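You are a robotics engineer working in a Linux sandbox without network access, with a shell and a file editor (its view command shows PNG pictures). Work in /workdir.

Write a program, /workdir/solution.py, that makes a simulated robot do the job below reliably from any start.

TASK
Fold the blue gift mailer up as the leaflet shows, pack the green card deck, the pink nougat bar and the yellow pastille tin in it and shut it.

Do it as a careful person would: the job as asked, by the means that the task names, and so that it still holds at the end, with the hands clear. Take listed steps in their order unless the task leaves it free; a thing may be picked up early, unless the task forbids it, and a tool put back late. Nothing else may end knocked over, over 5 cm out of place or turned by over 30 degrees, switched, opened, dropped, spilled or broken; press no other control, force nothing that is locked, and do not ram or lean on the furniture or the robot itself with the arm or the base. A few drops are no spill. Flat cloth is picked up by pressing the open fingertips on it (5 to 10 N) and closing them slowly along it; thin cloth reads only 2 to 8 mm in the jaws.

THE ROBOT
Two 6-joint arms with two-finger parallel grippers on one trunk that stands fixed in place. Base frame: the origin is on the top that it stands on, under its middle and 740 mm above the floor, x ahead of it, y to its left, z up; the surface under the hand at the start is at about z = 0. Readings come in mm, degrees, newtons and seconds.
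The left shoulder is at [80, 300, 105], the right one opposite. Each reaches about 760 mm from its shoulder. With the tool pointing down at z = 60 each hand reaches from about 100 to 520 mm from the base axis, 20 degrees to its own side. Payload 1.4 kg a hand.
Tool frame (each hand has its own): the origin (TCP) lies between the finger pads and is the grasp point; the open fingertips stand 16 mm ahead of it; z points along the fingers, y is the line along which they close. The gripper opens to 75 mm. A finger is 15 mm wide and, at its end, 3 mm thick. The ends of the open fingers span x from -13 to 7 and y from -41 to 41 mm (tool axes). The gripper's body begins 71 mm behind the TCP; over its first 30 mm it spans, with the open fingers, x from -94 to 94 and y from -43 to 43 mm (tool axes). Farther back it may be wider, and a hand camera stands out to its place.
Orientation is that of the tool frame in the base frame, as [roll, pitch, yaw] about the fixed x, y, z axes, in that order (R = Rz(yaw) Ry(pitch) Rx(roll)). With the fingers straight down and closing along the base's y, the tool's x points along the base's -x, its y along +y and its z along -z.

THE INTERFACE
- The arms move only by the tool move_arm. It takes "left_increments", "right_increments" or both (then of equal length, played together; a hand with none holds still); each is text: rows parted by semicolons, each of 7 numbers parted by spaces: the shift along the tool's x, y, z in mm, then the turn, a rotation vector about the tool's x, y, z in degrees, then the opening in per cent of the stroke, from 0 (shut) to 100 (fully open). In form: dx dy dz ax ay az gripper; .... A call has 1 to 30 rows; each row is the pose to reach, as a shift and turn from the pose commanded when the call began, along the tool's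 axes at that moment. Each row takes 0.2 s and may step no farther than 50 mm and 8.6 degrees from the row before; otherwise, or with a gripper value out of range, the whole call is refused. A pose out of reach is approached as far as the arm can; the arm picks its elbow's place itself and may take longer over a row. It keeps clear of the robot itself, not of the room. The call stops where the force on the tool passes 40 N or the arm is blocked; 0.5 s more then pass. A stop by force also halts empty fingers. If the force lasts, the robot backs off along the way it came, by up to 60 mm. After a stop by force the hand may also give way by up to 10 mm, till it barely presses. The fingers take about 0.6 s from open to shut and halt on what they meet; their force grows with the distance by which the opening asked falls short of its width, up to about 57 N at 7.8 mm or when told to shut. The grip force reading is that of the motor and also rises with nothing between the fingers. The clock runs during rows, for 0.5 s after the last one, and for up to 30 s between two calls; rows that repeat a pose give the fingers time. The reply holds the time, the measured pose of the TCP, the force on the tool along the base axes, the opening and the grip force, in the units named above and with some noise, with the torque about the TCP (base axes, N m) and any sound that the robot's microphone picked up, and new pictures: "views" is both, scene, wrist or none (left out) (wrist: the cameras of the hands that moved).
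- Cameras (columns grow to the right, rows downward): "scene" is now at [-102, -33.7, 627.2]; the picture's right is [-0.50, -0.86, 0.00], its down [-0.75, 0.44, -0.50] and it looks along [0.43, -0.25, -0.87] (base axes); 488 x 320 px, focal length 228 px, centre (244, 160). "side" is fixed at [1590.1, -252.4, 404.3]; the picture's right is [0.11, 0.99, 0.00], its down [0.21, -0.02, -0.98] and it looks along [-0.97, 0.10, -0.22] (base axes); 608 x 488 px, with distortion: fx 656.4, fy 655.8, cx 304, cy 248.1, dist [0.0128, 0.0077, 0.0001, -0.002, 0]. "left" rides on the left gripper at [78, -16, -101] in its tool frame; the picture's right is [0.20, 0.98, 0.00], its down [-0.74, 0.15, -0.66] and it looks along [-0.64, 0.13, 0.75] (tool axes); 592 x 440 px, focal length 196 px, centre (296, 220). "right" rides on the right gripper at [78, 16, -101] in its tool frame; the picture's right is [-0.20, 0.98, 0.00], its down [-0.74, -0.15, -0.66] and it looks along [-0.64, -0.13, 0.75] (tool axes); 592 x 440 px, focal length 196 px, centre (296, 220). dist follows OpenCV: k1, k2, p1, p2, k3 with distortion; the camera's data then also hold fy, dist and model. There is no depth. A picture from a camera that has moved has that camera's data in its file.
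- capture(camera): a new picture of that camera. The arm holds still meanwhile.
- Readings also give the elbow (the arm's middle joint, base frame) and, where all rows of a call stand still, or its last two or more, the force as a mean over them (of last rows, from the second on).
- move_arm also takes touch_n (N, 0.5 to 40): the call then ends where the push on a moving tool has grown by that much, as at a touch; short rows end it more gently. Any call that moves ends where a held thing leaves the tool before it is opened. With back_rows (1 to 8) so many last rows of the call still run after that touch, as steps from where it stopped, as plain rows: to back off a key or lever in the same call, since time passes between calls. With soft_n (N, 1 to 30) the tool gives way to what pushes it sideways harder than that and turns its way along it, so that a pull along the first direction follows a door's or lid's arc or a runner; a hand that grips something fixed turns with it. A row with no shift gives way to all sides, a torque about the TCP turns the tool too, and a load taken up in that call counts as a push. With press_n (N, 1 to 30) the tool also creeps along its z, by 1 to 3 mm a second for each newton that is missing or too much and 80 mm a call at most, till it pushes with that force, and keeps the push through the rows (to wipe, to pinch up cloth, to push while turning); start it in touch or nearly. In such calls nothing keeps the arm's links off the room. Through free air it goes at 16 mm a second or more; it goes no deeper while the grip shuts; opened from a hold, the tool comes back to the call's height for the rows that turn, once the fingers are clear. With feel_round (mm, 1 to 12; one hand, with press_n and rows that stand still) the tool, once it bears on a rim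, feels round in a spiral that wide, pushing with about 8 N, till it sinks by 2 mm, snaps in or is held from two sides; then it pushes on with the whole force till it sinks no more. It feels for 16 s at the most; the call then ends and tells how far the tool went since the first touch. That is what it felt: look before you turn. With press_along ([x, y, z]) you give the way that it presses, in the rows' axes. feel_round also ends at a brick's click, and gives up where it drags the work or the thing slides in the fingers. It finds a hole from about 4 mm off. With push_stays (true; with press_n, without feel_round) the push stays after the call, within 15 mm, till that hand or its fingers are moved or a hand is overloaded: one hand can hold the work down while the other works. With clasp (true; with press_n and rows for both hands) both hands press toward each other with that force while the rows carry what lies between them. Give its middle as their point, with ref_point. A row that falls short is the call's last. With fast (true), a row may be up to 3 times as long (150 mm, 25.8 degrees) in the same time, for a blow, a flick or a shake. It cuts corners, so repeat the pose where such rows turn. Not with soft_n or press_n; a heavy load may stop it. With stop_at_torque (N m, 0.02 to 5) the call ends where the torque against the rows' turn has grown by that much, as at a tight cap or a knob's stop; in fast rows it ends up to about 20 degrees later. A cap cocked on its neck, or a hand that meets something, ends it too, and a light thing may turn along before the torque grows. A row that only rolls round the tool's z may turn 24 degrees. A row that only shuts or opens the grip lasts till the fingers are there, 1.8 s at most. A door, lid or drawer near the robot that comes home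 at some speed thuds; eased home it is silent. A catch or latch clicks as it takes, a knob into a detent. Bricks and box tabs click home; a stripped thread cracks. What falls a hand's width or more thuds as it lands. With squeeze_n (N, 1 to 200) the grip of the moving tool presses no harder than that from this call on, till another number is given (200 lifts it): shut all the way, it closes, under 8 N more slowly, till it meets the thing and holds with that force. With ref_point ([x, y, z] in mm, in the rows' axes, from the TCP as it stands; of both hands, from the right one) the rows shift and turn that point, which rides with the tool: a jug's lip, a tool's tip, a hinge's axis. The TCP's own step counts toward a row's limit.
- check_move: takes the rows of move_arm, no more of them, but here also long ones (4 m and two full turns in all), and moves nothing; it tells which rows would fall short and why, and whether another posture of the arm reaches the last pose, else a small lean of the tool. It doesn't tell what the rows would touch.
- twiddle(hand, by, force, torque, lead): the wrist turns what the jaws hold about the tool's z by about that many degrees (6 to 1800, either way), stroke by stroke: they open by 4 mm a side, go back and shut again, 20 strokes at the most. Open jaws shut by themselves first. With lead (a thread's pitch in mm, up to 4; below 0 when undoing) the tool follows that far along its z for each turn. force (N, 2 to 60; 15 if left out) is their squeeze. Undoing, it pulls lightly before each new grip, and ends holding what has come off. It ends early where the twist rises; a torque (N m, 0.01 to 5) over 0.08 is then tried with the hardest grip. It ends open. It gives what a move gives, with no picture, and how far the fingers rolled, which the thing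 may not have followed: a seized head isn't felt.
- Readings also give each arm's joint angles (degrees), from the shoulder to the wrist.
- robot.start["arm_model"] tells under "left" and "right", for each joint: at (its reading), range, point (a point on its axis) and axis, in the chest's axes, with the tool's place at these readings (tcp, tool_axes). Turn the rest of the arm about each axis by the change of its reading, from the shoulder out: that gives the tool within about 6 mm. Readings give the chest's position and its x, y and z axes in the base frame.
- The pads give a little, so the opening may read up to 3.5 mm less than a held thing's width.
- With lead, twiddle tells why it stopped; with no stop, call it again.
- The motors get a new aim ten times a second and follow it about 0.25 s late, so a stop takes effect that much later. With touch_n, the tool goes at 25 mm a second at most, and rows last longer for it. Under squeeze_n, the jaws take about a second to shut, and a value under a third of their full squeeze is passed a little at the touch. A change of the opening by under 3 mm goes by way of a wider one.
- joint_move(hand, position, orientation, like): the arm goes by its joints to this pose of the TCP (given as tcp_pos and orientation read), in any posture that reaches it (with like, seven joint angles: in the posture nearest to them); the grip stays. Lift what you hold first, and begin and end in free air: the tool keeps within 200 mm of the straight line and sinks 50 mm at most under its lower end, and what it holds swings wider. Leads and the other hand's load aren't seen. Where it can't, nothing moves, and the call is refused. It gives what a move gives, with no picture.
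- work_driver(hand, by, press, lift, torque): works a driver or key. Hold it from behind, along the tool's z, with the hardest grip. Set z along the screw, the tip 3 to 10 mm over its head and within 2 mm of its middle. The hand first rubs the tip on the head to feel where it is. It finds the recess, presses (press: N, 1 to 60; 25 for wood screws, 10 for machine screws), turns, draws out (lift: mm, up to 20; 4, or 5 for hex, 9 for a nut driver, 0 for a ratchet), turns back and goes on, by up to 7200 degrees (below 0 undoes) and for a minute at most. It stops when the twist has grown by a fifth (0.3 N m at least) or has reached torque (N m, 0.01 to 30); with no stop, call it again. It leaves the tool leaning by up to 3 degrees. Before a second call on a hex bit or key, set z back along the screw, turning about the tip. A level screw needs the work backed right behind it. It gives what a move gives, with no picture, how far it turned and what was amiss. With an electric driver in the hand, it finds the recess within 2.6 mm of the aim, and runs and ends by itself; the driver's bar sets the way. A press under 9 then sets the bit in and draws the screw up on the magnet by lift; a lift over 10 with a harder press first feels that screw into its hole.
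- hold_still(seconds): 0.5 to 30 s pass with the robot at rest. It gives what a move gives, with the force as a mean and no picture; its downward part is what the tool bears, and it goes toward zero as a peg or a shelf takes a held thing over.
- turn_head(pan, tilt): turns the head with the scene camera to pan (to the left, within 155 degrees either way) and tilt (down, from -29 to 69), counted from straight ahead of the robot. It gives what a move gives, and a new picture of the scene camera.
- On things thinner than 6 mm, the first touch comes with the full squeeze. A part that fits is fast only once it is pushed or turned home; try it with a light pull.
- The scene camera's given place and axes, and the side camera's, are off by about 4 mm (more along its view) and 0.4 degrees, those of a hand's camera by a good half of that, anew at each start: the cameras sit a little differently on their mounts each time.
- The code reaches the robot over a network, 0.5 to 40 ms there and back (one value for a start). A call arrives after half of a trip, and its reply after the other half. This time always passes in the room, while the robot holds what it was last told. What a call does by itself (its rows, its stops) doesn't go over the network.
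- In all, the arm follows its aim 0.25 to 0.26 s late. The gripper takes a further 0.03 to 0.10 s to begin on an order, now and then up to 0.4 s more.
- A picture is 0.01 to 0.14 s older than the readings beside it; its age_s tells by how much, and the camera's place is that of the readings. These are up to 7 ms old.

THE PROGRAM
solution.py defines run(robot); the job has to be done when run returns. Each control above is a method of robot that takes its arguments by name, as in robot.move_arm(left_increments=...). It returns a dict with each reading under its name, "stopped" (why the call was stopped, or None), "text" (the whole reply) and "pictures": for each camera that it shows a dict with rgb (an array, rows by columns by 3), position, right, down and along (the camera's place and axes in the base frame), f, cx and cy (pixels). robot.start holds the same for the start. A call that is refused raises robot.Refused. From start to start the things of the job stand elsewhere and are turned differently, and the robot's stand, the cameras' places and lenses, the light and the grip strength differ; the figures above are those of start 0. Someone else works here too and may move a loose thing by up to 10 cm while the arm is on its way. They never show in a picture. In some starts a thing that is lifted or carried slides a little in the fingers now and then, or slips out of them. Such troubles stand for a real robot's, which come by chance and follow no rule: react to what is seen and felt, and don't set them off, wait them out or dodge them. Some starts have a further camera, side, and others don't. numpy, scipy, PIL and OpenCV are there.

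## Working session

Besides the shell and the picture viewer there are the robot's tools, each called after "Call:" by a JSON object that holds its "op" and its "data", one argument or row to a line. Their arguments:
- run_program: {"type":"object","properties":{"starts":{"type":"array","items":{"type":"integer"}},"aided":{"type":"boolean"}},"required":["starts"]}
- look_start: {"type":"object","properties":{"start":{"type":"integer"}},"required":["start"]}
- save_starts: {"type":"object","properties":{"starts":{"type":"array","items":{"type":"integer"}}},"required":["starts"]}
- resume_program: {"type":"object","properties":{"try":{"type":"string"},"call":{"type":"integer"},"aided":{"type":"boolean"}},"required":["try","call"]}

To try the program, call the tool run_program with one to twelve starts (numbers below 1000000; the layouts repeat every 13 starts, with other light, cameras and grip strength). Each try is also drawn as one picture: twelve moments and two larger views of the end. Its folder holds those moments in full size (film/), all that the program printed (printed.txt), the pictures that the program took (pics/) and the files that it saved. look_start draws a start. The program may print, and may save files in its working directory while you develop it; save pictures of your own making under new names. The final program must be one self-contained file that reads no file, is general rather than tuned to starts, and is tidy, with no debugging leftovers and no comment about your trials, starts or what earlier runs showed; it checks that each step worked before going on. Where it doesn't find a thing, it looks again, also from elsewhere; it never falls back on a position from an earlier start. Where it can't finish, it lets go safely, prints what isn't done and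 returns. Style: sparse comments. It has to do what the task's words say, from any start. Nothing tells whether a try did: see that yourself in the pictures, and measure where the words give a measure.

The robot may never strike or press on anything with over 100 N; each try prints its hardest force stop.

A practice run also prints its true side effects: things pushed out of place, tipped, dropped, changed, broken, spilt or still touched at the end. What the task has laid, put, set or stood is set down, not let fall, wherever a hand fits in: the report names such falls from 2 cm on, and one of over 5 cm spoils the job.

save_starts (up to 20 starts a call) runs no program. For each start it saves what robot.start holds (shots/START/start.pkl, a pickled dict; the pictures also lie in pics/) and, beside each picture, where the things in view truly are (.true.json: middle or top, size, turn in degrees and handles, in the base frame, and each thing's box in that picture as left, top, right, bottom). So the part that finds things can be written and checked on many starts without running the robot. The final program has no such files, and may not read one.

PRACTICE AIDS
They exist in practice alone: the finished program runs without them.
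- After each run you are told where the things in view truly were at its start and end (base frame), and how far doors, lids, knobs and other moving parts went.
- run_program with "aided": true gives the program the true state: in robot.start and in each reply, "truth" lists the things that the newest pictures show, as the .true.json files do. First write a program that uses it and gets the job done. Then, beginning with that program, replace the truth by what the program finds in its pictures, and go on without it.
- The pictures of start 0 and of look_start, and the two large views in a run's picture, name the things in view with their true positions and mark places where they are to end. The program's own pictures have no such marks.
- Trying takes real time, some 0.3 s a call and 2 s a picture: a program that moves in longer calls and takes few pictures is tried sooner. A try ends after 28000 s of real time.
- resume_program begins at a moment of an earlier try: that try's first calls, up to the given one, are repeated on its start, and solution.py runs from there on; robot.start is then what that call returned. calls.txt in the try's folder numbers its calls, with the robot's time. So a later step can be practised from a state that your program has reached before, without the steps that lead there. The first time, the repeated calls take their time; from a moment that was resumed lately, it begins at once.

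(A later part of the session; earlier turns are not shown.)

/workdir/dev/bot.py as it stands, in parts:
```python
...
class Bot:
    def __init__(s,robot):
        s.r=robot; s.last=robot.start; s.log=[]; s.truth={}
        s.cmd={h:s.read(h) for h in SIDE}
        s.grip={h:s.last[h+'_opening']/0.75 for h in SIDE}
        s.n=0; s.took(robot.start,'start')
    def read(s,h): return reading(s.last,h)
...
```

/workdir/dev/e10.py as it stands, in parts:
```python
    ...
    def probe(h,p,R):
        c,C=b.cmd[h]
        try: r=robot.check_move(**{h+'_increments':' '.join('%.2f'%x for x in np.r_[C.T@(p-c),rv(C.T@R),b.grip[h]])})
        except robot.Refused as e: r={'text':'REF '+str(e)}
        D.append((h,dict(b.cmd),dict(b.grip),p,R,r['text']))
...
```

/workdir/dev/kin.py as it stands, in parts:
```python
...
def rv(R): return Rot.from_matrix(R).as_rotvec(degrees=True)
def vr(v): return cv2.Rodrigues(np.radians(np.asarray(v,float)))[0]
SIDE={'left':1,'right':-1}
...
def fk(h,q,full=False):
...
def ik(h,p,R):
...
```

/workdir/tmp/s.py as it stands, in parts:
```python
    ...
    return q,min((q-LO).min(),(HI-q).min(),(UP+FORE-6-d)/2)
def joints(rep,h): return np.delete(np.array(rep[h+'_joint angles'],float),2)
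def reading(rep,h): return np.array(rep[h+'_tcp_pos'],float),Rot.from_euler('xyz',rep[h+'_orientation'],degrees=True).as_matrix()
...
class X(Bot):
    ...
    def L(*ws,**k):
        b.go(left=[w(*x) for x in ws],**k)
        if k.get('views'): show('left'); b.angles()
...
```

```bash
cd /workdir && cat > tmp/c1.py <<'E'
import pickle,glob,re,sys
sys.path.insert(0,'dev')
from kin import *
from scipy.spatial.distance import cdist
S={'arm':[],'body':[],'ok':[]}
for f in glob.glob('runs/012_*/probe.pkl'):
    for h,cmd,grip,p,R,t in pickle.load(open(f,'rb')):
        c,C=cmd[h]; m=re.search(r'short by ([\d.]+) mm and ([\d.]+)',t)
        if not m: S['ok'].append((cmd['left'],(p,R))); continue
        u=1-float(m[1])/np.linalg.norm(p-c); u2=1-float(m[2])/np.linalg.norm(rv(C.T@R))
        S['arm' if 'other arm' in t else 'body'].append((cmd['left'],(c+(p-c)*u,C@vr(rv(C.T@R)*u)),u,u2,np.linalg.norm(p-c),np.linalg.norm(rv(C.T@R))))
pickle.dump(S,open('tmp/probe.pkl','wb'))
def parts(h,p,R):
    q=ik(h,p,R)[0]; _,_,P,A=fk(h,q,True); L=lambda a,b:np.linspace(a,b,25); T=lambda *v:p+R@np.array(v,float)
    return dict(fing=L(T(0,0,0),T(-44,0,-71)),hous=L(T(-44,0,-71),P[4]),cam=L(T(78,-16*SIDE[h],-101),T(78,-16*SIDE[h],-102)),w=L(P[3],P[4]),fore=L(P[2],P[3]),up=L(P[1],P[2]),base=L(P[0]-[0,0,105],P[0]))
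if __name__=='__main__':
  for l,r,u,u2,d,a in S['arm'][::5]:
    A=parts('left',*l); B=parts('right',*r); o=sorted((round(cdist(A[a],B[b]).min()),a,b) for a in A for b in B)
    print('%.2f %.2f %.0f %.0f'%(u,u2,d,a),*['%d %s-%s'%x for x in o[:3]],sep=' | ')
  for l,r,u,u2,d,a in S['body'][::3]:
    B=parts('right',*r); A=dict(mast=np.linspace([0,0,0],[-100,0,600],80),base=B['base'],up=B['up']); o=sorted((round(cdist(A[a],B[b]).min()),a,b) for a in A for b in('fing','hous','cam','w'))
    print('%.2f %.2f'%(u,u2),r[0].round(),*['%d %s-%s'%x for x in o[:3]],sep=' | ')
E
python tmp/c1.py
```

```text
0.39 0.39 230 80 | 87 fing-fing | 87 hous-fing | 88 fing-hous
0.41 0.41 245 32 | 77 fing-fing | 83 hous-fing | 85 fing-hous
0.74 0.75 205 52 | 46 fing-fing | 63 fing-hous | 78 hous-hous
0.36 0.38 310 36 | 83 fing-fing | 84 hous-fing | 104 fing-hous
0.30 0.30 111 54 | 123 fing-fing | 123 fing-hous | 123 hous-fing
0.38 0.37 174 41 | 131 fing-fing | 131 fing-hous | 136 hous-hous
0.32 0.33 222 55 | 131 fing-fing | 131 fing-hous | 131 hous-fing
0.90 0.90 177 62 | 76 hous-cam | 77 w-cam | 101 fing-fing
0.46 0.47 227 47 | 110 fing-fing | 112 fing-hous | 112 hous-fing
0.53 0.53 345 71 | 33 fing-fing | 63 hous-fing | 75 hous-cam
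0.23 0.22 315 90 | 129 fing-fing | 129 fing-hous | 129 hous-fing
0.28 0.27 244 47 | 106 fing-fing | 106 fing-hous | 106 hous-fing
0.95 0.94 217 32 | 69 fing-fing | 70 fing-cam | 73 fing-hous
0.71 0.69 280 51 | 39 hous-cam | 42 fing-cam | 89 w-cam
0.41 0.38 268 29 | 74 fing-fing | 74 hous-fing | 85 fing-hous
0.52 0.51 268 66 | 111 fing-fing | 119 fing-hous | 122 fing-cam
0.19 0.19 293 89 | 138 fing-fing | 138 fing-hous | 139 hous-fing
0.30 0.30 314 20 | 119 fing-fing | 121 fing-hous | 121 hous-fing
0.69 0.70 296 72 | 15 hous-cam | 27 fing-cam | 37 fing-fing
0.64 0.64 251 80 | 120 hous-cam | 125 w-cam | 126 fing-fing
0.26 0.26 379 37 | 119 fing-fing | 123 hous-fing | 124 fing-hous
0.45 0.46 170 30 | 101 fing-fing | 101 hous-fing | 102 fing-hous
0.44 0.44 263 49 | 75 fing-fing | 75 hous-fing | 76 fing-hous
0.27 0.27 251 86 | 97 fing-fing | 97 fing-hous | 97 hous-fing
0.30 0.34 227 14 | 104 fing-fing | 104 fing-hous | 104 hous-fing
0.85 0.86 185 76 | 57 fing-fing | 59 hous-cam | 64 hous-fing
0.68 0.67 203 34 | 121 fing-fing | 126 fing-hous | 127 hous-hous
0.56 0.56 231 39 | 110 fing-fing | 111 hous-fing | 128 hous-hous
0.59 0.59 244 54 | 127 fing-fing | 127 hous-fing | 152 hous-cam
0.30 0.30 272 31 | 130 fing-fing | 131 fing-hous | 132 hous-fing
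0.68 0.68 266 35 | 54 fing-fing | 72 hous-fing | 100 hous-cam
0.24 0.24 314 37 | 134 fing-fing | 134 fing-hous | 137 hous-hous
0.41 0.42 | [ 200. -172.  113.] | 69 up-cam | 85 base-cam | 170 up-fing
0.81 0.80 | [ 66. -39.  62.] | 85 mast-fing | 126 mast-hous | 137 mast-cam
0.22 0.19 | [ 169. -149.   75.] | 68 up-cam | 85 base-cam | 169 up-fing
0.72 0.72 | [ 112. -163.   77.] | 112 up-fing | 113 up-hous | 132 base-fing
0.78 0.77 | [ 195. -236.  101.] | 57 up-cam | 95 base-cam | 136 up-fing
0.75 0.73 | [ 191. -212.   97.] | 64 up-cam | 86 base-cam | 112 up-hous
0.65 0.65 | [ 166. -189.   74.] | 113 up-fing | 113 up-hous | 132 base-fing
0.94 0.95 | [ 79. -87. 112.] | 88 mast-fing | 88 mast-hous | 89 mast-w
0.83 0.83 | [ 128. -157.  116.] | 70 up-cam | 82 base-cam | 139 up-fing
0.94 0.94 | [128.   3. 140.] | 82 mast-hous | 84 mast-fing | 104 mast-w
0.25 0.25 | [ 200. -157.   77.] | 72 up-cam | 90 base-cam | 182 up-fing
0.93 0.95 | [ -1. -62. 175.] | 68 mast-fing | 80 mast-hous | 90 mast-w
0.26 0.28 | [ 162. -161.   77.] | 67 up-cam | 85 base-cam | 155 up-fing
0.68 0.69 | [ 133. -214.   82.] | 97 up-fing | 113 base-fing | 129 up-hous
0.95 0.94 | [ 134. -178.   94.] | 113 up-fing | 114 up-hous | 130 base-fing
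0.74 0.73 | [ 132. -151.  106.] | 70 up-cam | 93 base-cam | 149 up-fing
0.70 0.70 | [120. -31.  79.] | 73 mast-hous | 73 mast-w | 82 mast-fing
0.71 0.71 | [ 84. -45. 138.] | 66 mast-hous | 66 mast-w | 84 mast-fing
0.95 0.95 | [ 95. -37.  95.] | 76 mast-fing | 76 mast-hous | 84 mast-w
0.92 0.92 | [130. -65.  80.] | 46 mast-cam | 113 mast-hous | 113 mast-w
0.69 0.68 | [ 91. -36.  80.] | 90 mast-hous | 90 mast-w | 96 mast-fing
0.29 0.31 | [ 178. -164.   76.] | 70 up-cam | 88 base-cam | 162 up-fing
0.70 0.70 | [  63. -121.   78.] | 99 up-hous | 107 up-fing | 113 up-w
0.70 0.70 | [128. -30. 136.] | 47 mast-cam | 151 mast-fing | 154 mast-hous
0.75 0.75 | [  92. -157.   97.] | 59 up-cam | 99 base-cam | 128 up-fing
0.69 0.72 | [ 93. -46. 110.] | 77 mast-fing | 77 mast-hous | 87 mast-w
0.77 0.77 | [ 99. -18. 147.] | 100 mast-fing | 100 mast-hous | 109 mast-w
0.87 0.86 | [168.   4. 112.] | 62 mast-hous | 62 mast-w | 108 mast-fing
```

```bash
cd /workdir && cat > tmp/c2.py <<'E'
import pickle,sys
sys.path.insert(0,'dev')
from kin import *
from scipy.spatial import cKDTree as KD
S=pickle.load(open('tmp/probe.pkl','rb'))
def box(x0,x1,y0,y1,z0,z1):
    g=lambda a,b:np.linspace(a,b,int(abs(b-a)/7)+2); return np.stack(np.meshgrid(g(x0,x1),g(y0,y1),g(z0,z1)),-1).reshape(-1,3)
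Z=[-64,-54,-40,-11,0,16]
fing=np.vstack([box(np.interp(z,Z,[-92,-92,-56,-24,-14,-4]),7,s*37.5,s*(37.5+np.interp(z,Z,[21,21,16,5.5,3.5,1.5])),z,z) for z in np.arange(-64,17,5) for s in(1,-1)])
hous=box(-94,8,-43,43,-95,-64); cyl=np.array([(-44+30*np.cos(a),30*np.sin(a),z) for a in np.arange(0,6.3,.3) for z in range(-200,-95,8)])
M=np.vstack([fing,hous,cyl])
for k in('arm','ok'):
  o=[]
  for l,r,*_ in S[k]:
    d,i=KD(M@l[1].T+l[0]).query(M@r[1].T+r[0]); j=d.argmin(); o.append((d[j],*M[i[j]],*M[j]))
  o=np.array(sorted(o)); print(k); print(o[::7].round() if k=='arm' else o[:6].round())
  if k=='arm': print(o[-5:].round())
E
python tmp/c2.py
```

```text
arm
[[  0. -19.  48. -59.   1.  -3. -64.]
 [  0. -87.  -3. -83. -53.  30. -64.]
 [  0. -87. -43. -76. -27.  43. -39.]
 [  0. -66.  53. -54. -39.  58. -64.]
 [  1. -67. -30. -89. -67.   3. -89.]
 [  1. -80. -10. -64.  -6.  43. -89.]
 [  1.   7.  46. -19.   1.  36. -83.]
 [  1. -79. -58. -64. -46.  53. -59.]
 [  1. -60. -17. -95.   7.  49. -44.]
 [  1. -46.  53. -54. -46.  55. -44.]
 [  1. -72.  48. -54. -72.  58. -54.]
 [  1. -94.  23. -95.   8.  17. -83.]
 [  1. -66. -58. -59.  -5.  43.  -9.]
 [  1. -39.  58. -54. -85.  53. -59.]
 [  1. -60.  55. -44. -79.  58. -59.]
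 [  2. -66.  58. -59. -72.  58. -54.]
 [  2. -94. -23. -64. -87.  43. -83.]
 [  4. -52.  58. -54. -39.  58. -54.]
 [  7.  -7.  40.  11.   0.  58. -54.]
 [  9. -26.  58. -54. -92.  58. -54.]
 [ 11. -49.  51. -34. -46.  58. -64.]
 [ 14. -52.  58. -54. -39.  58. -54.]
 [ 27. -94.  10. -89.   7.  39.  16.]]
[[ 23.   7.  58. -64.   7.  42.  -4.]
 [ 27. -94.  10. -89.   7.  39.  16.]
 [ 29. -33.  58. -64.   7.  39.  16.]
 [ 37. -40.  43. -95.   7.  39.  16.]
 [ 41.  -6.  58. -64.   7.  39.  16.]]
ok
[[  0. -60.  10. -64.  -6.  43. -64.]
 [  0. -80.  23. -95. -72.  58. -64.]
 [  0. -19. -23. -64. -18.  44. -29.]
 [  0.  -6.  49. -44.  -6. -30. -64.]
 [  0. -66.  57. -49. -60.  43. -95.]
 [  0. -40. -30. -89.   7.  44. -14.]]
```

View /workdir/tmp/a.png

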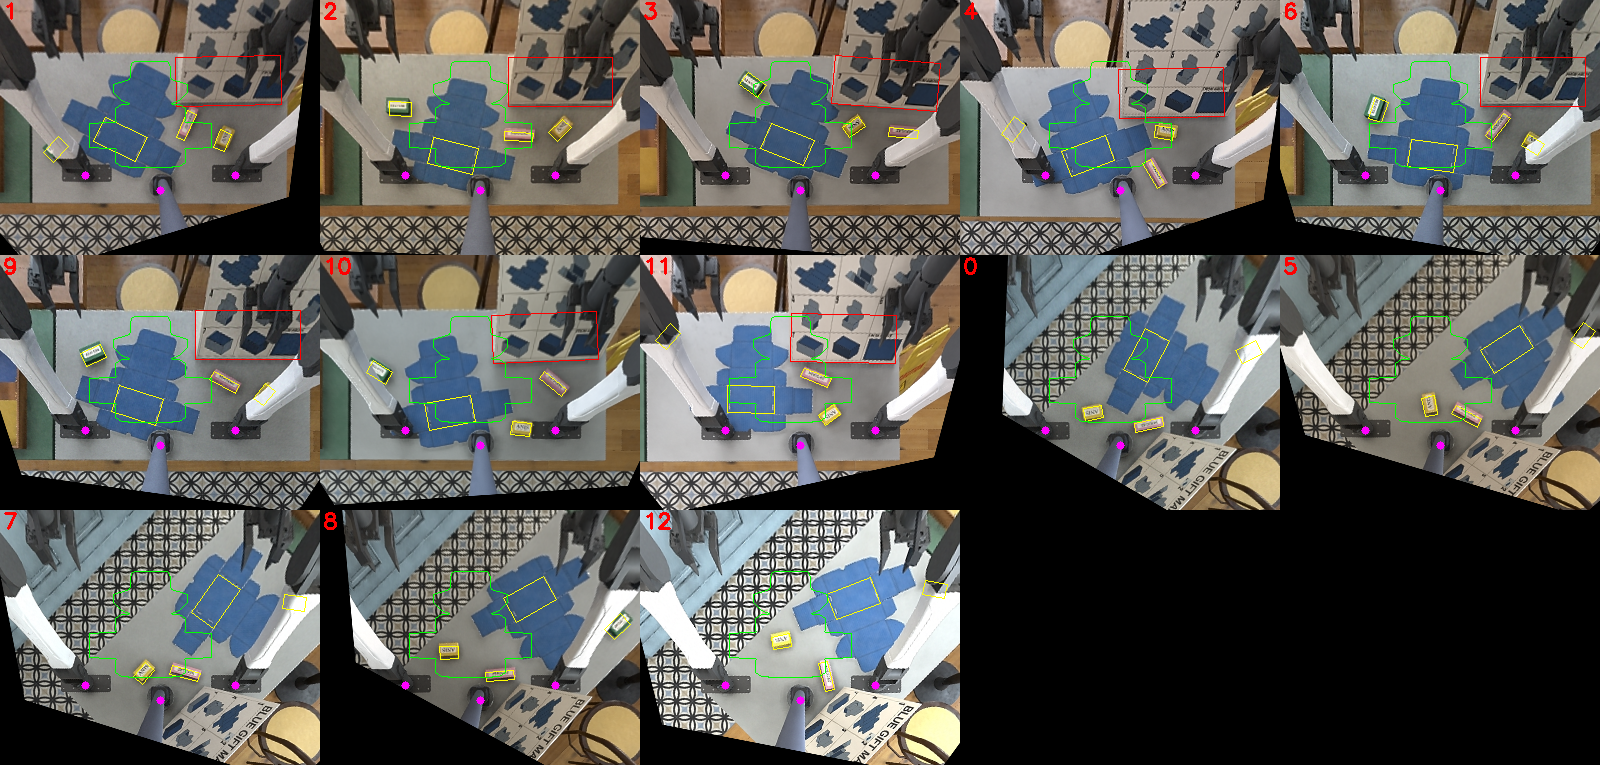

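```bash
cd /workdir && rm tmp/a.png; sed -i 's/        s.run(.3); s.start/        mujoco.mj_forward(m,d); s.run(.3); s.start/' dev/sim.py && python dev/sim.py 2>&1 | tail; python -c "
import pickle
for i in (0,1,5,4):
    s=pickle.load(open(f'shots/{i}/start.pkl','rb')); print(s['head pan, tilt'],s['pictures']['scene']['position'])
L=pickle.load(open('runs/012_start4/log.pkl','rb')); print({k:v for k,v in L[1]['pictures']['scene'].items() if k!='rgb'})"
```

```text
1.0004734992980957
0.04443836212158203 [{'name': 'blue gift mailer', 'centre': [184.0, 52.0, 1.5], 'yaw': np.float64(-112.0), 'tilt': 0}, {'name': 'green card deck', 'centre': [422.0, 190.0, 8.0], 'yaw': np.float64(55.0), 'tilt': 0}, {'name': 'pink nougat bar', 'centre': [229.0, -412.0, 8.0], 'yaw': np.float64(85.0), 'tilt': 0}, {'name': 'yellow pastille tin', 'centre': [254.0, -214.0, 8.0], 'yaw': np.float64(125.0), 'tilt': 0}] {}
[-96.2  -5.4 624.4] [-93.2  -5.6 627. ]
0.8597934246063232
0.035668134689331055 [{'name': 'blue gift mailer', 'centre': [302.6, -254.1, 125.9], 'yaw': np.float64(113.2), 'tilt': 81}, {'name': 'green card deck', 'centre': [445.0, -538.0, 8.0], 'yaw': np.float64(-100.0), 'tilt': 0}, {'name': 'pink nougat bar', 'centre': [105.0, -97.6, 8.0], 'yaw': np.float64(-168.3), 'tilt': 0}, {'name': 'yellow pastille tin', 'centre': [235.0, 76.0, 8.0], 'yaw': np.float64(101.0), 'tilt': 0}] {'Rupper-table': np.float64(219481339.7754015), 'Rupper-leaflet': np.float64(153590559.11617693), 'Rfore-table': 0, 'Rj5-table': np.float64(5442.415927017604), 'Rhous-table': np.float64(7811.977806693716), 'Rcyl-table': np.float64(4620.743511922555), 'leaflet-lid': np.float64(6921.210558937104), 'leaflet-tuck': np.float64(4690.156776704625), 'leaflet-left wing': np.float64(5241.011369677165), 'Rheel-table': np.float64(12317.616122814534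)}
[-99.1 -11.8 622.6] [-94.2 -12.8 627. ]
[-30.2, 60.2] [-102.   -33.7  627.2]
[16.8, 64.0] [-100.2   18.1  623. ]
[-16.4, 56.1] [-91.3 -20.3 632.2]
[18.2, 64.4] [-101.    19.4  622.6]
{'position': array([-9.510e+01, -1.000e-01,  6.252e+02]), 'right': array([-0.0013, -1.    ,  0.    ]), 'down': array([-0.883 ,  0.0011, -0.4694]), 'along': array([ 4.694e-01, -6.000e-04, -8.830e-01]), 'f': 212.8, 'cx': 244.0, 'cy': 160.0, 'age_s': 0.035}
```

View /workdir/tmp/a.png

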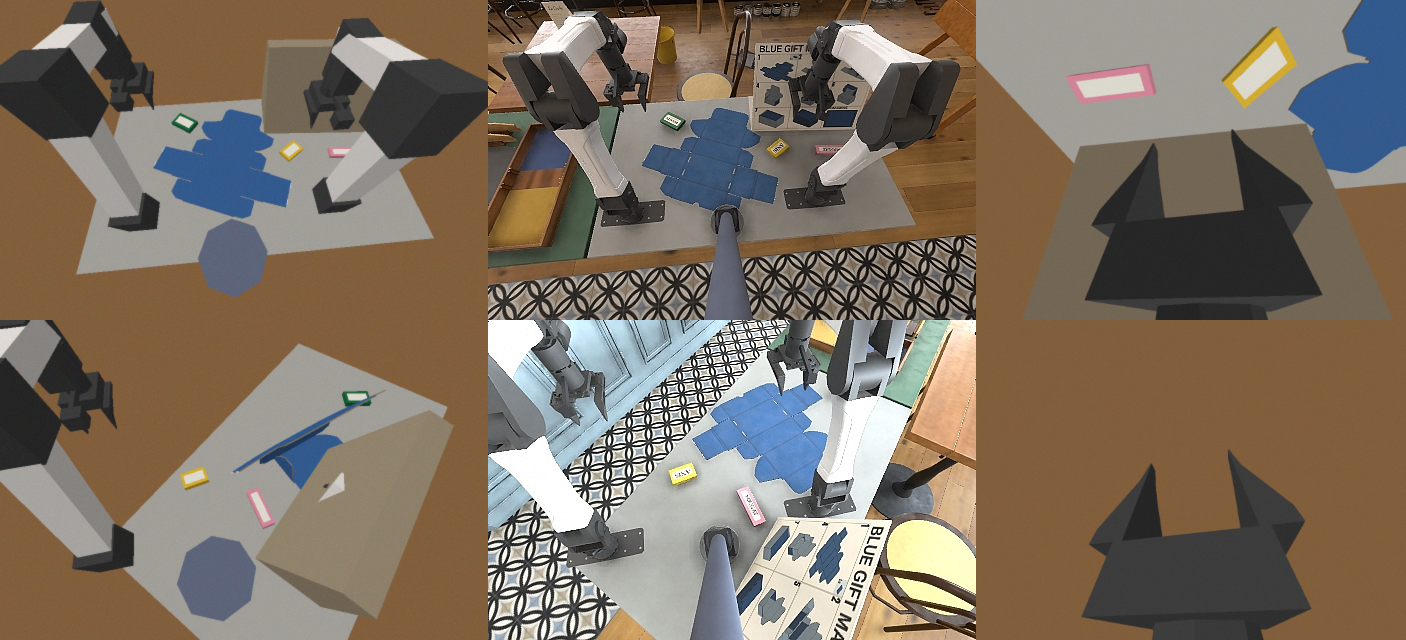

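```bash
cd /workdir && python - <<'E'
import re
s=open('dev/sim.py').read()
s=s.replace("apply(planar(-15,-45,a),[210,-110,0])","apply(planar(30,-165,a),[-210,-96,0])").replace("(MAST[0],MAST[1]*.85)","(MAST[0],np.array([-175,0,580]))")
open('dev/sim.py','w').write(s)
E
cat > src/b_see.py <<'E'


# ---------------------------------------------------------------- pictures

def outline_samples():
    points, normals, owners = [], [], []
    for index, (_, _, _, outline) in enumerate(PANELS.values()):
        for a, b in zip(outline, np.roll(outline, -1, 0)):
            length = norm(b - a)
            for along in np.linspace(2.5, length - 2.5, int(length / 5)):
                points.append(a + (b - a) * along / length)
                normals.append(np.cross(b - a, Z) / length)
                owners.append(index)
    return np.array(points), np.array(normals), np.array(owners)


def hangs_on(panel, crease):
    return panel is not None and (panel == crease or hangs_on(PANELS[panel][0], crease))


SAMPLES, NORMALS, OWNERS = outline_samples()
CARRIES = np.array([[hangs_on(panel, crease) for crease in CREASES] for panel in PANELS])


def twist(values):
    return shift(*values[:3]) @ turn(values[3:6])


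def sample(image, pixels, outside=0.0):
    return ndimage.map_coordinates(image, [pixels[..., 1], pixels[..., 0]], order=1, cval=outside, output=float)


class View:
    """A picture with the state of the arms when it was taken."""

    def __init__(self, name, picture, joints, openings):
        self.name, self.joints, self.openings = name, joints, openings
        self.rgb = np.asarray(picture["rgb"], np.float32)
        self.focal, self.centre = picture["f"], np.array([picture["cx"], picture["cy"]]) - 0.5
        self.given = shift(*picture["position"])
        axes = np.column_stack([picture["right"], picture["down"], picture["along"]])
        self.given[:3, :3] = Rotation.from_matrix(axes).as_matrix()
        self.pose = self.given
        red, _, blue = cv2.split(cv2.GaussianBlur(self.rgb, (0, 0), 0.7))
        self.tint = blue - red
        self.blue = np.clip((self.tint / (blue + red + 20) - 0.16) / 0.12, 0, 1)
        self.hidden = None

    def project(self, points):
        local = (points - self.pose[:3, 3]) @ self.pose[:3, :3]
        return self.centre + self.focal * local[..., :2] / np.maximum(local[..., 2:], 1)

    def cover(self, shapes):
        """Mask of the pixels that these convex shapes take up."""
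        mask = np.zeros(self.blue.shape, np.uint8)
        for corners in shapes:
            depth = (corners - self.pose[:3, 3]) @ self.pose[:3, 2] - 15
            if depth.min() < 0:
                i, j = np.nonzero(np.outer(depth > 0, depth < 0))
                cuts = corners[i] + (corners[j] - corners[i]) * (depth[i] / (depth[i] - depth[j]))[:, None]
                corners = np.vstack([corners[depth > 0], cuts])
            if len(corners):
                hull = cv2.convexHull(np.round(16 * self.project(corners)).astype(np.int32))
                cv2.fillConvexPoly(mask, hull, 1, shift=4)
        return mask

    def card(self, poses):
        return self.cover([apply(poses[name], PANELS[name][3]) for name in PANELS])


ARM_SPREAD = np.r_[1, 1.2, 1.2, 2, 2, 2, [0.4] * 6, [0.4] * 3, 10, 6, 6, 0.4, 0.4, 0.1,
                   2, 2, 2, 1, 1, 1, 2, 2, 2, 0.2, 0.2, 0.2]
HEAD_SPREAD = np.r_[3, 3, 6, 0.4, 0.4, 0.4]
VIEW_SPREAD = np.r_[0.7, 0.7, 0.7, 0.15, 0.15, 0.15]
PART = {"left": slice(0, 33), "right": slice(33, 66), "scene": slice(66, 72)}
PLACE, ANGLES = slice(72, 75), slice(75, 91)


class Belief:
    """Kalman estimate of the errors of arms and cameras, the mailer's place and its crease angles."""

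    def __init__(self):
        spread = np.r_[ARM_SPREAD, ARM_SPREAD, HEAD_SPREAD, 10, 10, 3, [0.1] * len(CREASES)]
        self.mean, self.cov = np.zeros(len(spread)), np.diag(spread ** 2)

    @property
    def box(self):
        return planar(*self.mean[PLACE])

    @property
    def angles(self):
        return dict(zip(CREASES, self.mean[ANGLES]))

    def panels(self, changes=None):
        return fold({**self.angles, **(changes or {})}, self.box)

    def assume(self, index, value, spread):
        self.mean[index] = value
        self.cov[index], self.cov[:, index] = 0, 0
        self.cov[index, index] = spread ** 2

    def expect(self, crease, angle, spread):
        self.assume(ANGLES.start + CREASES.index(crease), angle, spread)

    def expect_box(self, pose, spread):
        for i, value in enumerate((*pose[:2, 3], heading(pose[:, 0]))):
            self.assume(PLACE.start + i, value, spread if i < 2 else spread / 2.5)

    def hand(self, hand, q, errors=None):
        """Where a hand truly is when its joints read q."""
        e = self.mean[PART[hand]] if errors is None else errors
        fore = sin(q[1] + q[2] - 14)
        load = np.r_[0, e[12:15] * [sin(q[1]) + 0.6 * fore, fore, sin(q[1:4].sum())], 0, 0]
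        tip = links(hand, q + e[:6] + e[6:12] * np.radians(q - [50, 0, 120, 40, 90, 0]) + load)[4]
        return shift(*e[15:18]) @ turn(e[18:21], shoulder(hand)) @ tip @ twist(e[21:27])

    def aim(self, hand, pose):
        """The joint angles to ask for so that the hand truly gets to a pose, and their margin."""
        asked = pose
        for _ in range(3):
            q, _ = solve(hand, asked)
            asked = links(hand, q)[4] @ inv(self.hand(hand, q)) @ pose
        return solve(hand, asked)

    def camera(self, view, errors):
        if view.name == "scene":
            return view.given @ twist(errors)
        q = view.joints[view.name]
        return self.hand(view.name, q, errors) @ inv(links(view.name, q)[4]) @ view.given @ twist(errors[27:])

    def camera_slopes(self, view):
        errors = self.mean[PART[view.name]]
        back = inv(self.camera(view, errors))
        moves = [back @ self.camera(view, errors + step) for step in 0.01 * np.eye(len(errors))]
        return np.array([[*m[:3, 3], *np.degrees([m[2, 1], m[0, 2], m[1, 0]])] for m in moves]).T / 0.01

    def mount(self, view):
        """Gives a view its corrected pose and the mask of what the robot hides."""
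        view.pose = self.camera(view, self.mean[PART[view.name]])
        shapes = []
        for hand in HANDS:
            q = view.joints[hand]
            tip = self.hand(hand, q)
            parts = hand_shapes(hand, view.openings[hand])
            shapes += [apply(tip, part) for part in (parts[:-2] if hand == view.name else parts)]
            shapes += [part + self.mean[PART[hand]][15:18] for part in arm_shapes(hand, q)]
        shapes.append(cuboid((-50, 45), (-45, 45), (0, 15)))
        margin = 3 if view.name == "scene" else 11
        view.hidden = cv2.dilate(view.cover(shapes), np.ones((margin, margin), np.uint8))
        return view

    def contour(self, view):
        """Pixels on the mailer's silhouette, their normals, and their slopes by camera and mailer."""
        poses = self.panels()
        stack = np.array(list(poses.values()))[OWNERS]
        up, points = stack[:, :3, 2], np.einsum("nij,nj->ni", stack[:, :3, :3], SAMPLES) + stack[:, :3, 3]
        facing = np.sign(((view.pose[:3, 3] - points) * up).sum(1))[:, None]
        points = points + PIVOT * facing * up
        pixels = view.project(points)
        along = view.project(points + np.cross(up, np.einsum("nij,nj->ni", stack[:, :3, :3], NORMALS))) - pixels
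        weight = np.clip(norm(along, axis=1), 0, 1)
        normals = facing * along[:, ::-1] * [-1, 1] / (norm(along, axis=1)[:, None] + 1e-9)
        local, card = apply(inv(view.pose), points), view.card(poses)
        gap = (1.5 + 2 * view.focal / np.maximum(local[:, 2:], 30)) * normals
        keep = ((local[:, 2] > 30) & (sample(view.hidden, pixels, 1) == 0) & (sample(card, pixels - gap) > 0.5)
                & (sample(card, pixels + gap, 1) < 0.5) & (sample(card, pixels + 2 * gap, 1) < 0.5))
        points, local, normals = points[keep], local[keep], normals[keep]
        slope = view.focal / local[:, 2:] * np.c_[normals, -(normals * local[:, :2]).sum(1) / local[:, 2]]
        by_camera = -np.c_[slope, np.radians(np.cross(local, slope))]
        slope = slope @ view.pose[:3, :3].T
        hinges = [(self.box[:3, 3], Z)]
        hinges += [(apply(poses[c], PANELS[c][1]), poses[c][:3, :3] @ PANELS[c][2]) for c in CREASES]
        by_turns = np.radians([np.cross(points - point, slope) @ axis for point, axis in hinges]).T
        by_turns[:, 1:] *= CARRIES[OWNERS[keep]]
        return pixels[keep], normals, weight[keep], by_camera, np.c_[slope[:, :2], by_turns]

    @staticmethod
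    def edge_offsets(view, pixels, normals, reach):
        """How far along each normal the blue ends in the picture, and where that was found."""
        offsets = np.arange(-np.ceil(reach.max()) - 5, np.ceil(reach.max()) + 5.1, 0.5)
        lines = pixels[:, None] + normals[:, None] * offsets[:, None]
        blue = ndimage.uniform_filter1d(sample(view.blue, lines), 5, axis=1)
        blind = ndimage.maximum_filter1d(sample(view.hidden, lines, 1), 9, axis=1) > 0
        drop = (np.roll(blue, 4, 1) - np.roll(blue, -4, 1)) * ~blind * (abs(offsets) <= reach[:, None])
        rows, best = np.arange(len(pixels)), (drop - 0.25 * abs(offsets) / reach[:, None]).argmax(1)
        fall = -np.gradient(sample(view.tint, lines), axis=1) * (abs(offsets - offsets[best, None]) <= 2.5)
        fall = np.maximum(fall - 0.5 * fall.max(1, keepdims=True), 0)
        found = (drop[rows, best] > 0.6) & (fall.sum(1) > 0)
        return (fall * offsets).sum(1) / (fall.sum(1) + 1e-9), found

    def fit(self, views):
        """Takes in the mailer's edges in these views. Returns the share of them that matched."""
        size = len(self.mean)
        prior = np.diag(np.r_[np.zeros(size), np.tile(VIEW_SPREAD, len(views)) ** 2])
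        prior[:size, :size] = self.cov
        start = np.r_[self.mean, np.zeros(6 * len(views))]
        state, stiffness = start.copy(), inv(prior)
        chains = [self.camera_slopes(view) for view in views]
        for scale in (2.5, 2.5, 1.7, 1.1, 0.7, 0.4, 0.2, 0.1, 0):
            matrix, pull, matched, total = stiffness.copy(), stiffness @ (start - state), 0, 1e-9
            for k, (view, chain) in enumerate(zip(views, chains)):
                own = slice(size + 6 * k, size + 6 * k + 6)
                view.pose = self.camera(view, self.mean[PART[view.name]]) @ twist(state[own])
                pixels, normals, weight, by_camera, by_mailer = self.contour(view)
                if not len(pixels):
                    continue
                slopes = np.zeros((len(pixels), len(state)))
                slopes[:, PART[view.name]], slopes[:, own] = by_camera @ chain, by_camera
                slopes[:, PLACE.start:size] = by_mailer
                reach = 2.5 + scale * np.minimum(np.sqrt((slopes @ prior * slopes).sum(1)), 16)
                miss, found = self.edge_offsets(view, pixels, normals, reach)
                matched, total = matched + weight @ found, total + weight.sum()
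                weight = weight * found / (1 + (4 * miss / reach) ** 2) / (0.5 + reach / 4) ** 2
                matrix += slopes.T @ (weight[:, None] * slopes)
                pull += slopes.T @ (weight * miss)
            state += np.linalg.solve(matrix, pull)
            self.mean = state[:size].copy()
        self.cov = inv(matrix)[:size, :size]
        return matched / total

    def learn(self, hand, measure, spread):
        """Takes in that measure(errors of this arm) should be zero."""
        errors = self.mean[PART[hand]]
        miss = np.atleast_1d(measure(errors))
        slopes = np.zeros((len(miss), len(self.mean)))
        slopes[:, PART[hand]] = np.array([measure(errors + d) - miss for d in 0.01 * np.eye(len(errors))]).T / 0.01
        gain = self.cov @ slopes.T @ inv(slopes @ self.cov @ slopes.T + spread ** 2 * np.eye(len(miss)))
        self.mean, self.cov = self.mean - gain @ miss, self.cov - gain @ slopes @ self.cov


CELL = 5.0
GRID = np.stack([*np.meshgrid(np.arange(-200, 800, CELL), np.arange(-750, 750, CELL), indexing="ij"),
                 np.zeros((200, 300))], -1)


def cells(points):
    """Column and row of points in maps laid out like GRID."""
    return (np.asarray(points)[..., :2] - GRID[0, 0, :2])[..., ::-1] / CELL


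def find_blank(view):
    """Best place of the flat blank in a view of the table, and the share of it that shows blue."""
    pixels = view.project(GRID + CARD * Z)
    votes = ((2 * sample(view.blue, pixels) - 1) * (1 - sample(view.hidden, pixels, 1))).astype(np.float32)
    best = []
    for yaw in range(0, 360, 4):
        stencil = np.zeros((131, 131), np.float32)
        for _, _, _, outline in PANELS.values():
            corners = 65 + apply(turn(yaw * Z), outline)[:, 1::-1] / CELL
            cv2.fillConvexPoly(stencil, np.round(corners).astype(np.int32), 1)
        score = cv2.filter2D(votes, -1, stencil / stencil.sum(), borderType=cv2.BORDER_CONSTANT)
        best.append((score.max(), *GRID.reshape(-1, 3)[score.argmax(), :2], yaw))
    share, *place = max(best)
    return planar(*place), share
E
cat > dev/vt.py <<'E'
import pickle,sys,time,glob,json
for f in sorted(glob.glob('/workdir/src/*.py')): exec(compile(open(f).read(),f,'exec'))
np.set_printoptions(precision=1,suppress=True,linewidth=220)
def views(r): return [View(n,p,{h:np.delete(r[h+'_joint angles'],2) for h in HANDS},{h:r[h+'_opening'] for h in HANDS}) for n,p in r['pictures'].items() if n!='side']
def overlay(B,v,k=1):
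    im=v.rgb[...,::-1].astype(np.uint8).copy(); im[cv2.morphologyEx(v.hidden,cv2.MORPH_GRADIENT,np.ones((2,2)))>0]=(0,255,255)
    im=cv2.resize(im,None,fx=k,fy=k); px,n,*_=B.contour(v)
    if len(px):
        for p,f in zip(px,B.edge_offsets(v,px,n,np.full(len(px),2.5))[1]): cv2.circle(im,tuple(np.round((p+.5)*k-.5).astype(int)),1,(0,255,0) if f else (0,0,255),-1)
    return im if v.name=='scene' else im[::-1,::-1].copy()
def mont(ims,cols,out='/workdir/tmp/a.png',k=1):
    H=max(i.shape[0] for i in ims);W=max(i.shape[1] for i in ims); ims=[cv2.copyMakeBorder(i,0,H-i.shape[0],0,W-i.shape[1],0) for i in ims]
    while len(ims)%cols: ims.append(ims[0]*0)
    cv2.imwrite(out,cv2.resize(np.vstack([np.hstack(ims[i:i+cols]) for i in range(0,len(ims),cols)]),None,fx=k,fy=k,interpolation=cv2.INTER_AREA))
E
cat > tmp/t1.py <<'E'
exec(open('dev/vt.py').read())
for i in range(13):
    r=pickle.load(open(f'shots/{i}/start.pkl','rb')); B=Belief(); V={v.name:B.mount(v) for v in views(r)}; t=time.time()
    P,sh=find_blank(V['scene']); B.expect_box(P,10); m=B.fit([V['scene']]); T=json.load(open(f'shots/{i}/pics/000_scene.true.json'))['things'][0]
    v=V['scene']; c=v.card(B.panels()); ins=(cv2.erode(c,np.ones((7,7)))>0)&(v.hidden==0); out=(cv2.dilate(c,np.ones((15,15)))>cv2.dilate(c,np.ones((7,7))))&(v.hidden==0)
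    print(i,'%.2f %.2f'%(sh,m),B.mean[PLACE][:2]-T['centre'][:2],'%.1f'%wrap(B.mean[74]-T['yaw']),'%.1fs'%(time.time()-t),np.median(v.rgb[ins],0),np.median(v.rgb[out],0),[np.median(V[h].rgb[400:,270:320],(0,1)) for h in HANDS])
L=pickle.load(open('runs/003_start3/log.pkl','rb')); B=Belief(); v=B.mount([v for v in views(L[0]) if v.name=='scene'][0]); B.expect_box(find_blank(v)[0],10); B.fit([v]); ims=[overlay(B,v)]
for r in L:
    if r['tag']=='cal':
        v=B.mount(views(r)[0]); q=v.joints[v.name]; a=v.pose; m=B.fit([v]); M=inv(v.given)@links(v.name,q)[4]
        print(v.name[0],'%.2f'%m,(v.pose@M-a@M)[:3,3],end=' | ')
        if len(ims)<3 and r is not L[0]: ims.append(overlay(B,v))
for h in PART: print('\n',B.mean[PART[h]])
print(B.mean[PLACE]); mont(ims,3,k=.8)
E
rm tmp/a.png; python tmp/t1.py
```

```text
0 0.80 0.98 [1.1 1.1] -0.1 0.4s [ 64.  97. 138.] [143. 147. 144.] [array([53., 57., 59.], dtype=float32), array([123., 132., 136.], dtype=float32)]
1 0.78 0.97 [ 9.2 -2.9] -0.5 0.4s [ 60.  86. 123.] [143. 139. 136.] [array([46., 48., 48.], dtype=float32), array([31., 30., 31.], dtype=float32)]
2 0.30 0.71 [2. 5.] 0.0 0.4s [ 64.  88. 114.] [148. 140. 124.] [array([38., 38., 35.], dtype=float32), array([31., 33., 30.], dtype=float32)]
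3 0.65 0.96 [-0.6  2.9] 0.4 0.4s [ 59.  83. 114.] [142. 135. 125.] [array([49. , 47. , 45.5], dtype=float32), array([28., 27., 26.], dtype=float32)]
4 0.78 0.99 [ 2.8 -5.5] -0.6 0.4s [ 67.  99. 143.] [150. 148. 148.] [array([63., 66., 67.], dtype=float32), array([41., 44., 45.], dtype=float32)]
5 0.50 0.96 [ 8.6 -4.9] 0.1 0.4s [ 64.  91. 123.] [146. 142. 131.] [array([45., 43., 40.], dtype=float32), array([103., 106., 102.], dtype=float32)]
6 0.85 0.99 [0.9 5.6] -0.2 0.4s [ 62.  94. 136.] [142. 147. 145.] [array([48., 50., 53.], dtype=float32), array([41., 43., 43.], dtype=float32)]
7 0.65 0.98 [ 6.5 -4.2] -0.4 0.4s [ 70. 105. 149.] [159. 163. 159.] [array([50., 49., 47.], dtype=float32), array([94., 94., 93.], dtype=float32)]
8 0.68 0.96 [ 7.6 -3.9] 0.0 0.4s [ 61.  90. 125.] [139. 138. 131.] [array([50., 52., 52.], dtype=float32), array([119. , 124.5, 126. ], dtype=float32)]
9 0.85 0.98 [ 1.8 -1.8] 0.0 0.4s [ 62.  95. 140.] [144. 149. 151.] [array([55., 58., 58.], dtype=float32), array([39., 40., 40.], dtype=float32)]
10 0.77 0.99 [1.4 0.3] -0.5 0.4s [ 60.  93. 135.] [143. 150. 149.] [array([43., 46., 45.], dtype=float32), array([33., 35., 34.], dtype=float32)]
11 0.69 1.00 [-1.9  1. ] -0.1 0.3s [ 79. 116. 168.] [173. 172. 173.] [array([51., 52., 55.], dtype=float32), array([54., 54., 56.], dtype=float32)]
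12 0.78 0.99 [ 4.2 -1.2] 0.5 0.3s [ 96. 142. 201.] [212. 217. 214.] [array([60., 58., 58.], dtype=float32), array([95., 96., 99.], dtype=float32)]
l 0.96 [ 5.8 12.1 -2.6] | l 0.98 [-1.6  0.6  0.7] | l 1.00 [ 4.2 -0.9 -0.2] | l 0.95 [ 0.8  0.9 -0.3] | l 1.00 [ 1.6  1.1 -1. ] | l 0.99 [-1.2 -0.6 -0.2] | l 0.95 [-1.5  0.1  0.5] | l 0.99 [-0.5 -0.4 -0. ] | l 0.99 [-0.5  0.8  0.3] | l 0.98 [-0.7 -0.3 -0.1] | l 0.99 [0.4 0.1 0.2] | l 0.99 [ 0.4 -1.5 -0.7] | l 1.00 [-0.3 -0.6 -0. ] | l 0.99 [-0.4  0.3  0.2] | r 0.93 [-16.2  18.8  -9.9] | r 0.95 [0.4 3.5 1.3] | r 0.99 [-1.4 -2.1  1.2] | r 0.96 [ 1.8 -0.9 -0.2] | r 0.96 [-0.2  0.6  1.4] | r 0.95 [0.1 0.3 0.6] | r 0.95 [ 1.3  1.2 -0.1] | r 0.96 [-0.1  0.4 -0.2] | r 0.95 [0.8 0.1 0.5] | r 1.00 [-1.7 -0.1  0.4] | r 0.99 [ 1.5 -0.2 -0.3] | r 0.99 [ 1.9 -0.6 -0.4] | r 0.95 [ 0.5 -0.1 -0.6] | r 0.99 [-0.4 -0.3 -0.3] | 
 [-0.3  0.6  0.4  1.6  1.  -1.8 -0.2 -0.1 -0.1 -0.3 -0.4 -0.2 -0.   0.1  0.3  6.3 -0.6 -0.6  0.4 -1.   0.  -0.1  0.2 -1.2  0.1 -0.2  0.4  0.1  1.  -0.8 -0.  -0.   0. ]

 [  0.1   0.3  -0.3  -3.8  -1.1   0.8  -0.5   0.1   0.   -0.3  -0.6   0.1   0.1  -0.    0.2 -14.9   1.9   1.2  -0.5  -0.7   0.   -0.2  -0.5  -0.3   0.1  -0.3   0.3  -0.5   0.4  -0.1  -0.   -0.    0. ]

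 [ 0.2 -0.8 -1.   0.1 -0.  -0.1]
[ 185.8   54.5 -111.4]
```

View /workdir/tmp/a.png

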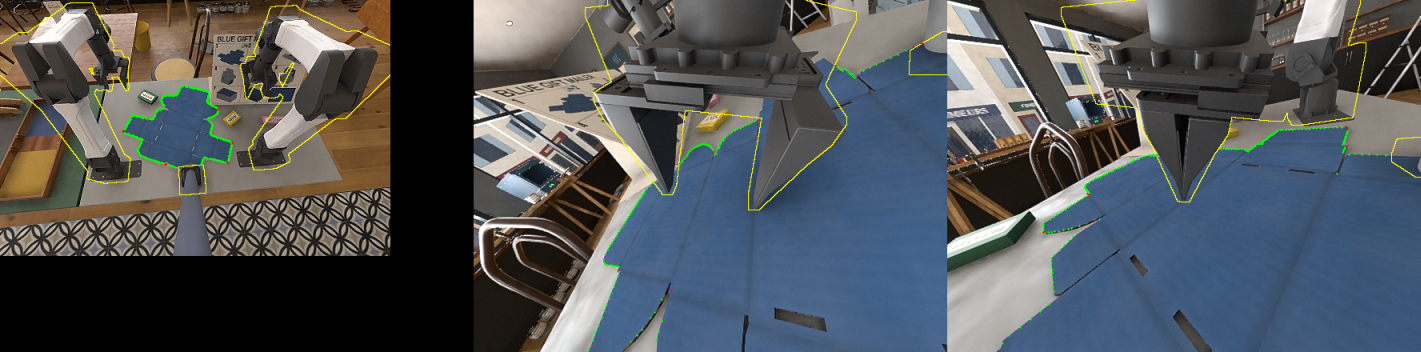

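```bash
cd /workdir && python - <<'E'
s=open('src/b_see.py').read()
s=s.replace('''        red, _, blue = cv2.split(cv2.GaussianBlur(self.rgb, (0, 0), 0.7))
        self.tint = blue - red
        self.blue = np.clip((self.tint / (blue + red + 20) - 0.16) / 0.12, 0, 1)
        self.hidden = None
''','''        self.hidden = self.colour = self.tint = self.blue = None

    def balance(self, grey):
        self.colour = cv2.GaussianBlur(self.rgb, (0, 0), 0.7) * (grey.mean() / grey).astype(np.float32)
        red, _, blue = cv2.split(self.colour)
        self.tint = blue - red
        self.blue = np.clip((self.tint / (blue + red + 20) - 0.13) / 0.12, 0, 1)

    def colours_at(self, points, image):
        """Colours of these points, and which of them are in sight."""
        pixels = self.project(points)
        return np.stack([sample(plane, pixels) for plane in cv2.split(image)], -1), sample(self.hidden, pixels, 1) == 0
''')
s=s.replace('''np.diag(spread ** 2)

''','''np.diag(spread ** 2)
        self.greys = {name: [] for name in PART}

''')
s=s.replace('''np.ones((margin, margin), np.uint8))
''','''np.ones((margin, margin), np.uint8))
        colours, seen = view.colours_at(GRID[40:120:2, 70:230:2], view.rgb)
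        seen &= (colours.min(-1) > 70) & (colours.max(-1) < np.minimum(1.3 * colours.min(-1), 253))
        if seen.sum() > 100:
            self.greys[view.name].append(np.median(colours[seen] / colours[seen].mean(1, keepdims=True), 0))
        view.balance(np.median(self.greys[view.name] or [np.ones(3)], 0))
''')
open('src/b_see.py','w').write(s)
s=open('src/a_geom.py').read()
s=s.replace("cuboid((-38, 38), (-42, 42), (-40, UPPER + 40))","cuboid((-34, 34), (-36, 36), (-40, UPPER))").replace("cuboid((-95, 40), (-48, 48), (-42, 60))","cuboid((-90, 34), (-42, 42), (-34, 60))")
open('src/a_geom.py','w').write(s)
E
cat > tmp/t2.py <<'E'
exec(open('dev/vt.py').read())
L=pickle.load(open('runs/003_start3/log.pkl','rb')); B=Belief(); v=B.mount([v for v in views(L[0]) if v.name=='scene'][0]); B.expect_box(find_blank(v)[0],10); B.fit([v])
for r in L:
    if r['tag']=='cal': B.fit([B.mount(views(r)[0])])
for run in(4,5,6,7,8,9):
  o=[]
  for r in pickle.load(open(f'runs/00{run}_start3/log.pkl','rb')):
    for h in HANDS:
        F=r[h+'_contact_force'][2]
        if 4<F<25:
            T=B.hand(h,np.delete(r[h+'_joint angles'],2)); z=min(apply(T,p)[:,2].min() for p in hand_shapes(h,r[h+'_opening'])); e=f'{h[0]}{z:.1f}/{F:.0f}'
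            if h=='left' or not any(x[0]=='r' for x in o): o.append(e)
  print(run,*o[:14])
ims=[]
for i in range(13):
    r=pickle.load(open(f'shots/{i}/start.pkl','rb'))
    for v in views(r):
        if v.name in HANDS:
            T=links(v.name,v.joints[v.name])[4]
            for s in(1,-1):
                P=v.project(apply(T,cuboid((-5,5),(s*37.5,s*39),(0,)))); c=P.mean(0).round().astype(int)
                im=cv2.resize(v.rgb[c[1]-12:c[1]+13,c[0]-12:c[0]+13,::-1].astype(np.uint8),None,fx=4,fy=4,interpolation=cv2.INTER_CUBIC)
                for p in P: cv2.circle(im,tuple(((p-c+12.5)*4).astype(int)),1,(0,0,255),-1)
                ims.append((v.name,s,i,im))
mont([x[3] for x in sorted(ims,key=lambda x:x[:3])],13)
E
rm tmp/a.png; python tmp/t2.py
```

```text
Traceback (most recent call last):
  File "/workdir/tmp/t2.py", line 2, in <module>
    L=pickle.load(open('runs/003_start3/log.pkl','rb')); B=Belief(); v=B.mount([v for v in views(L[0]) if v.name=='scene'][0]); B.expect_box(find_blank(v)[0],10); B.fit([v])
                                                                       ~~~~~~~^^^^^^^^^^^^^^^^^^^^^^^^^^^^^^^^^^^^^^^^^^^^^^^^
  File "/workdir/src/b_see.py", line 158, in mount
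    view.hidden = cv2.dilate(view.cover(shapes), np.ones((margin, margin), np.uint8))
                             ~~~~~~~~~~^^^^^^^^
  File "/workdir/src/b_see.py", line 63, in cover
    mask = np.zeros(self.blue.shape, np.uint8)
                    ^^^^^^^^^^^^^^^
AttributeError: 'NoneType' object has no attribute 'shape'
```

View /workdir/tmp/a.png

```text
The path /workdir/tmp/a.png does not exist. Please provide a valid path.
```

```bash
cd /workdir && sed -i 's/np.zeros(self.blue.shape, np.uint8)/np.zeros(self.rgb.shape[:2], np.uint8)/' src/b_see.py && python tmp/t2.py
```

```text
4 r4.3/6 l1.3/8 l1.2/12 l1.1/14 l0.8/18 l1.0/18 l-0.0/20 l-0.1/23 l-0.1/23
5 r3.0/18 l1.6/4 l1.2/7
6 r3.0/17 l0.1/6 l0.7/7 l0.1/13 l-0.7/17 l-0.7/17 l0.2/13 l1.4/8 l2.0/4 l1.5/6
7 r3.1/20 l1.2/4 l1.2/8 l1.2/5 l1.2/7
8 r1.6/22 l1.7/6 l1.8/6 l1.9/7 l2.4/6
9 r2.5/21 l1.3/5 l1.5/7 l1.6/8 l2.2/6 l1.9/17 l2.5/8 l2.1/8 l1.8/8 l56.6/6
```

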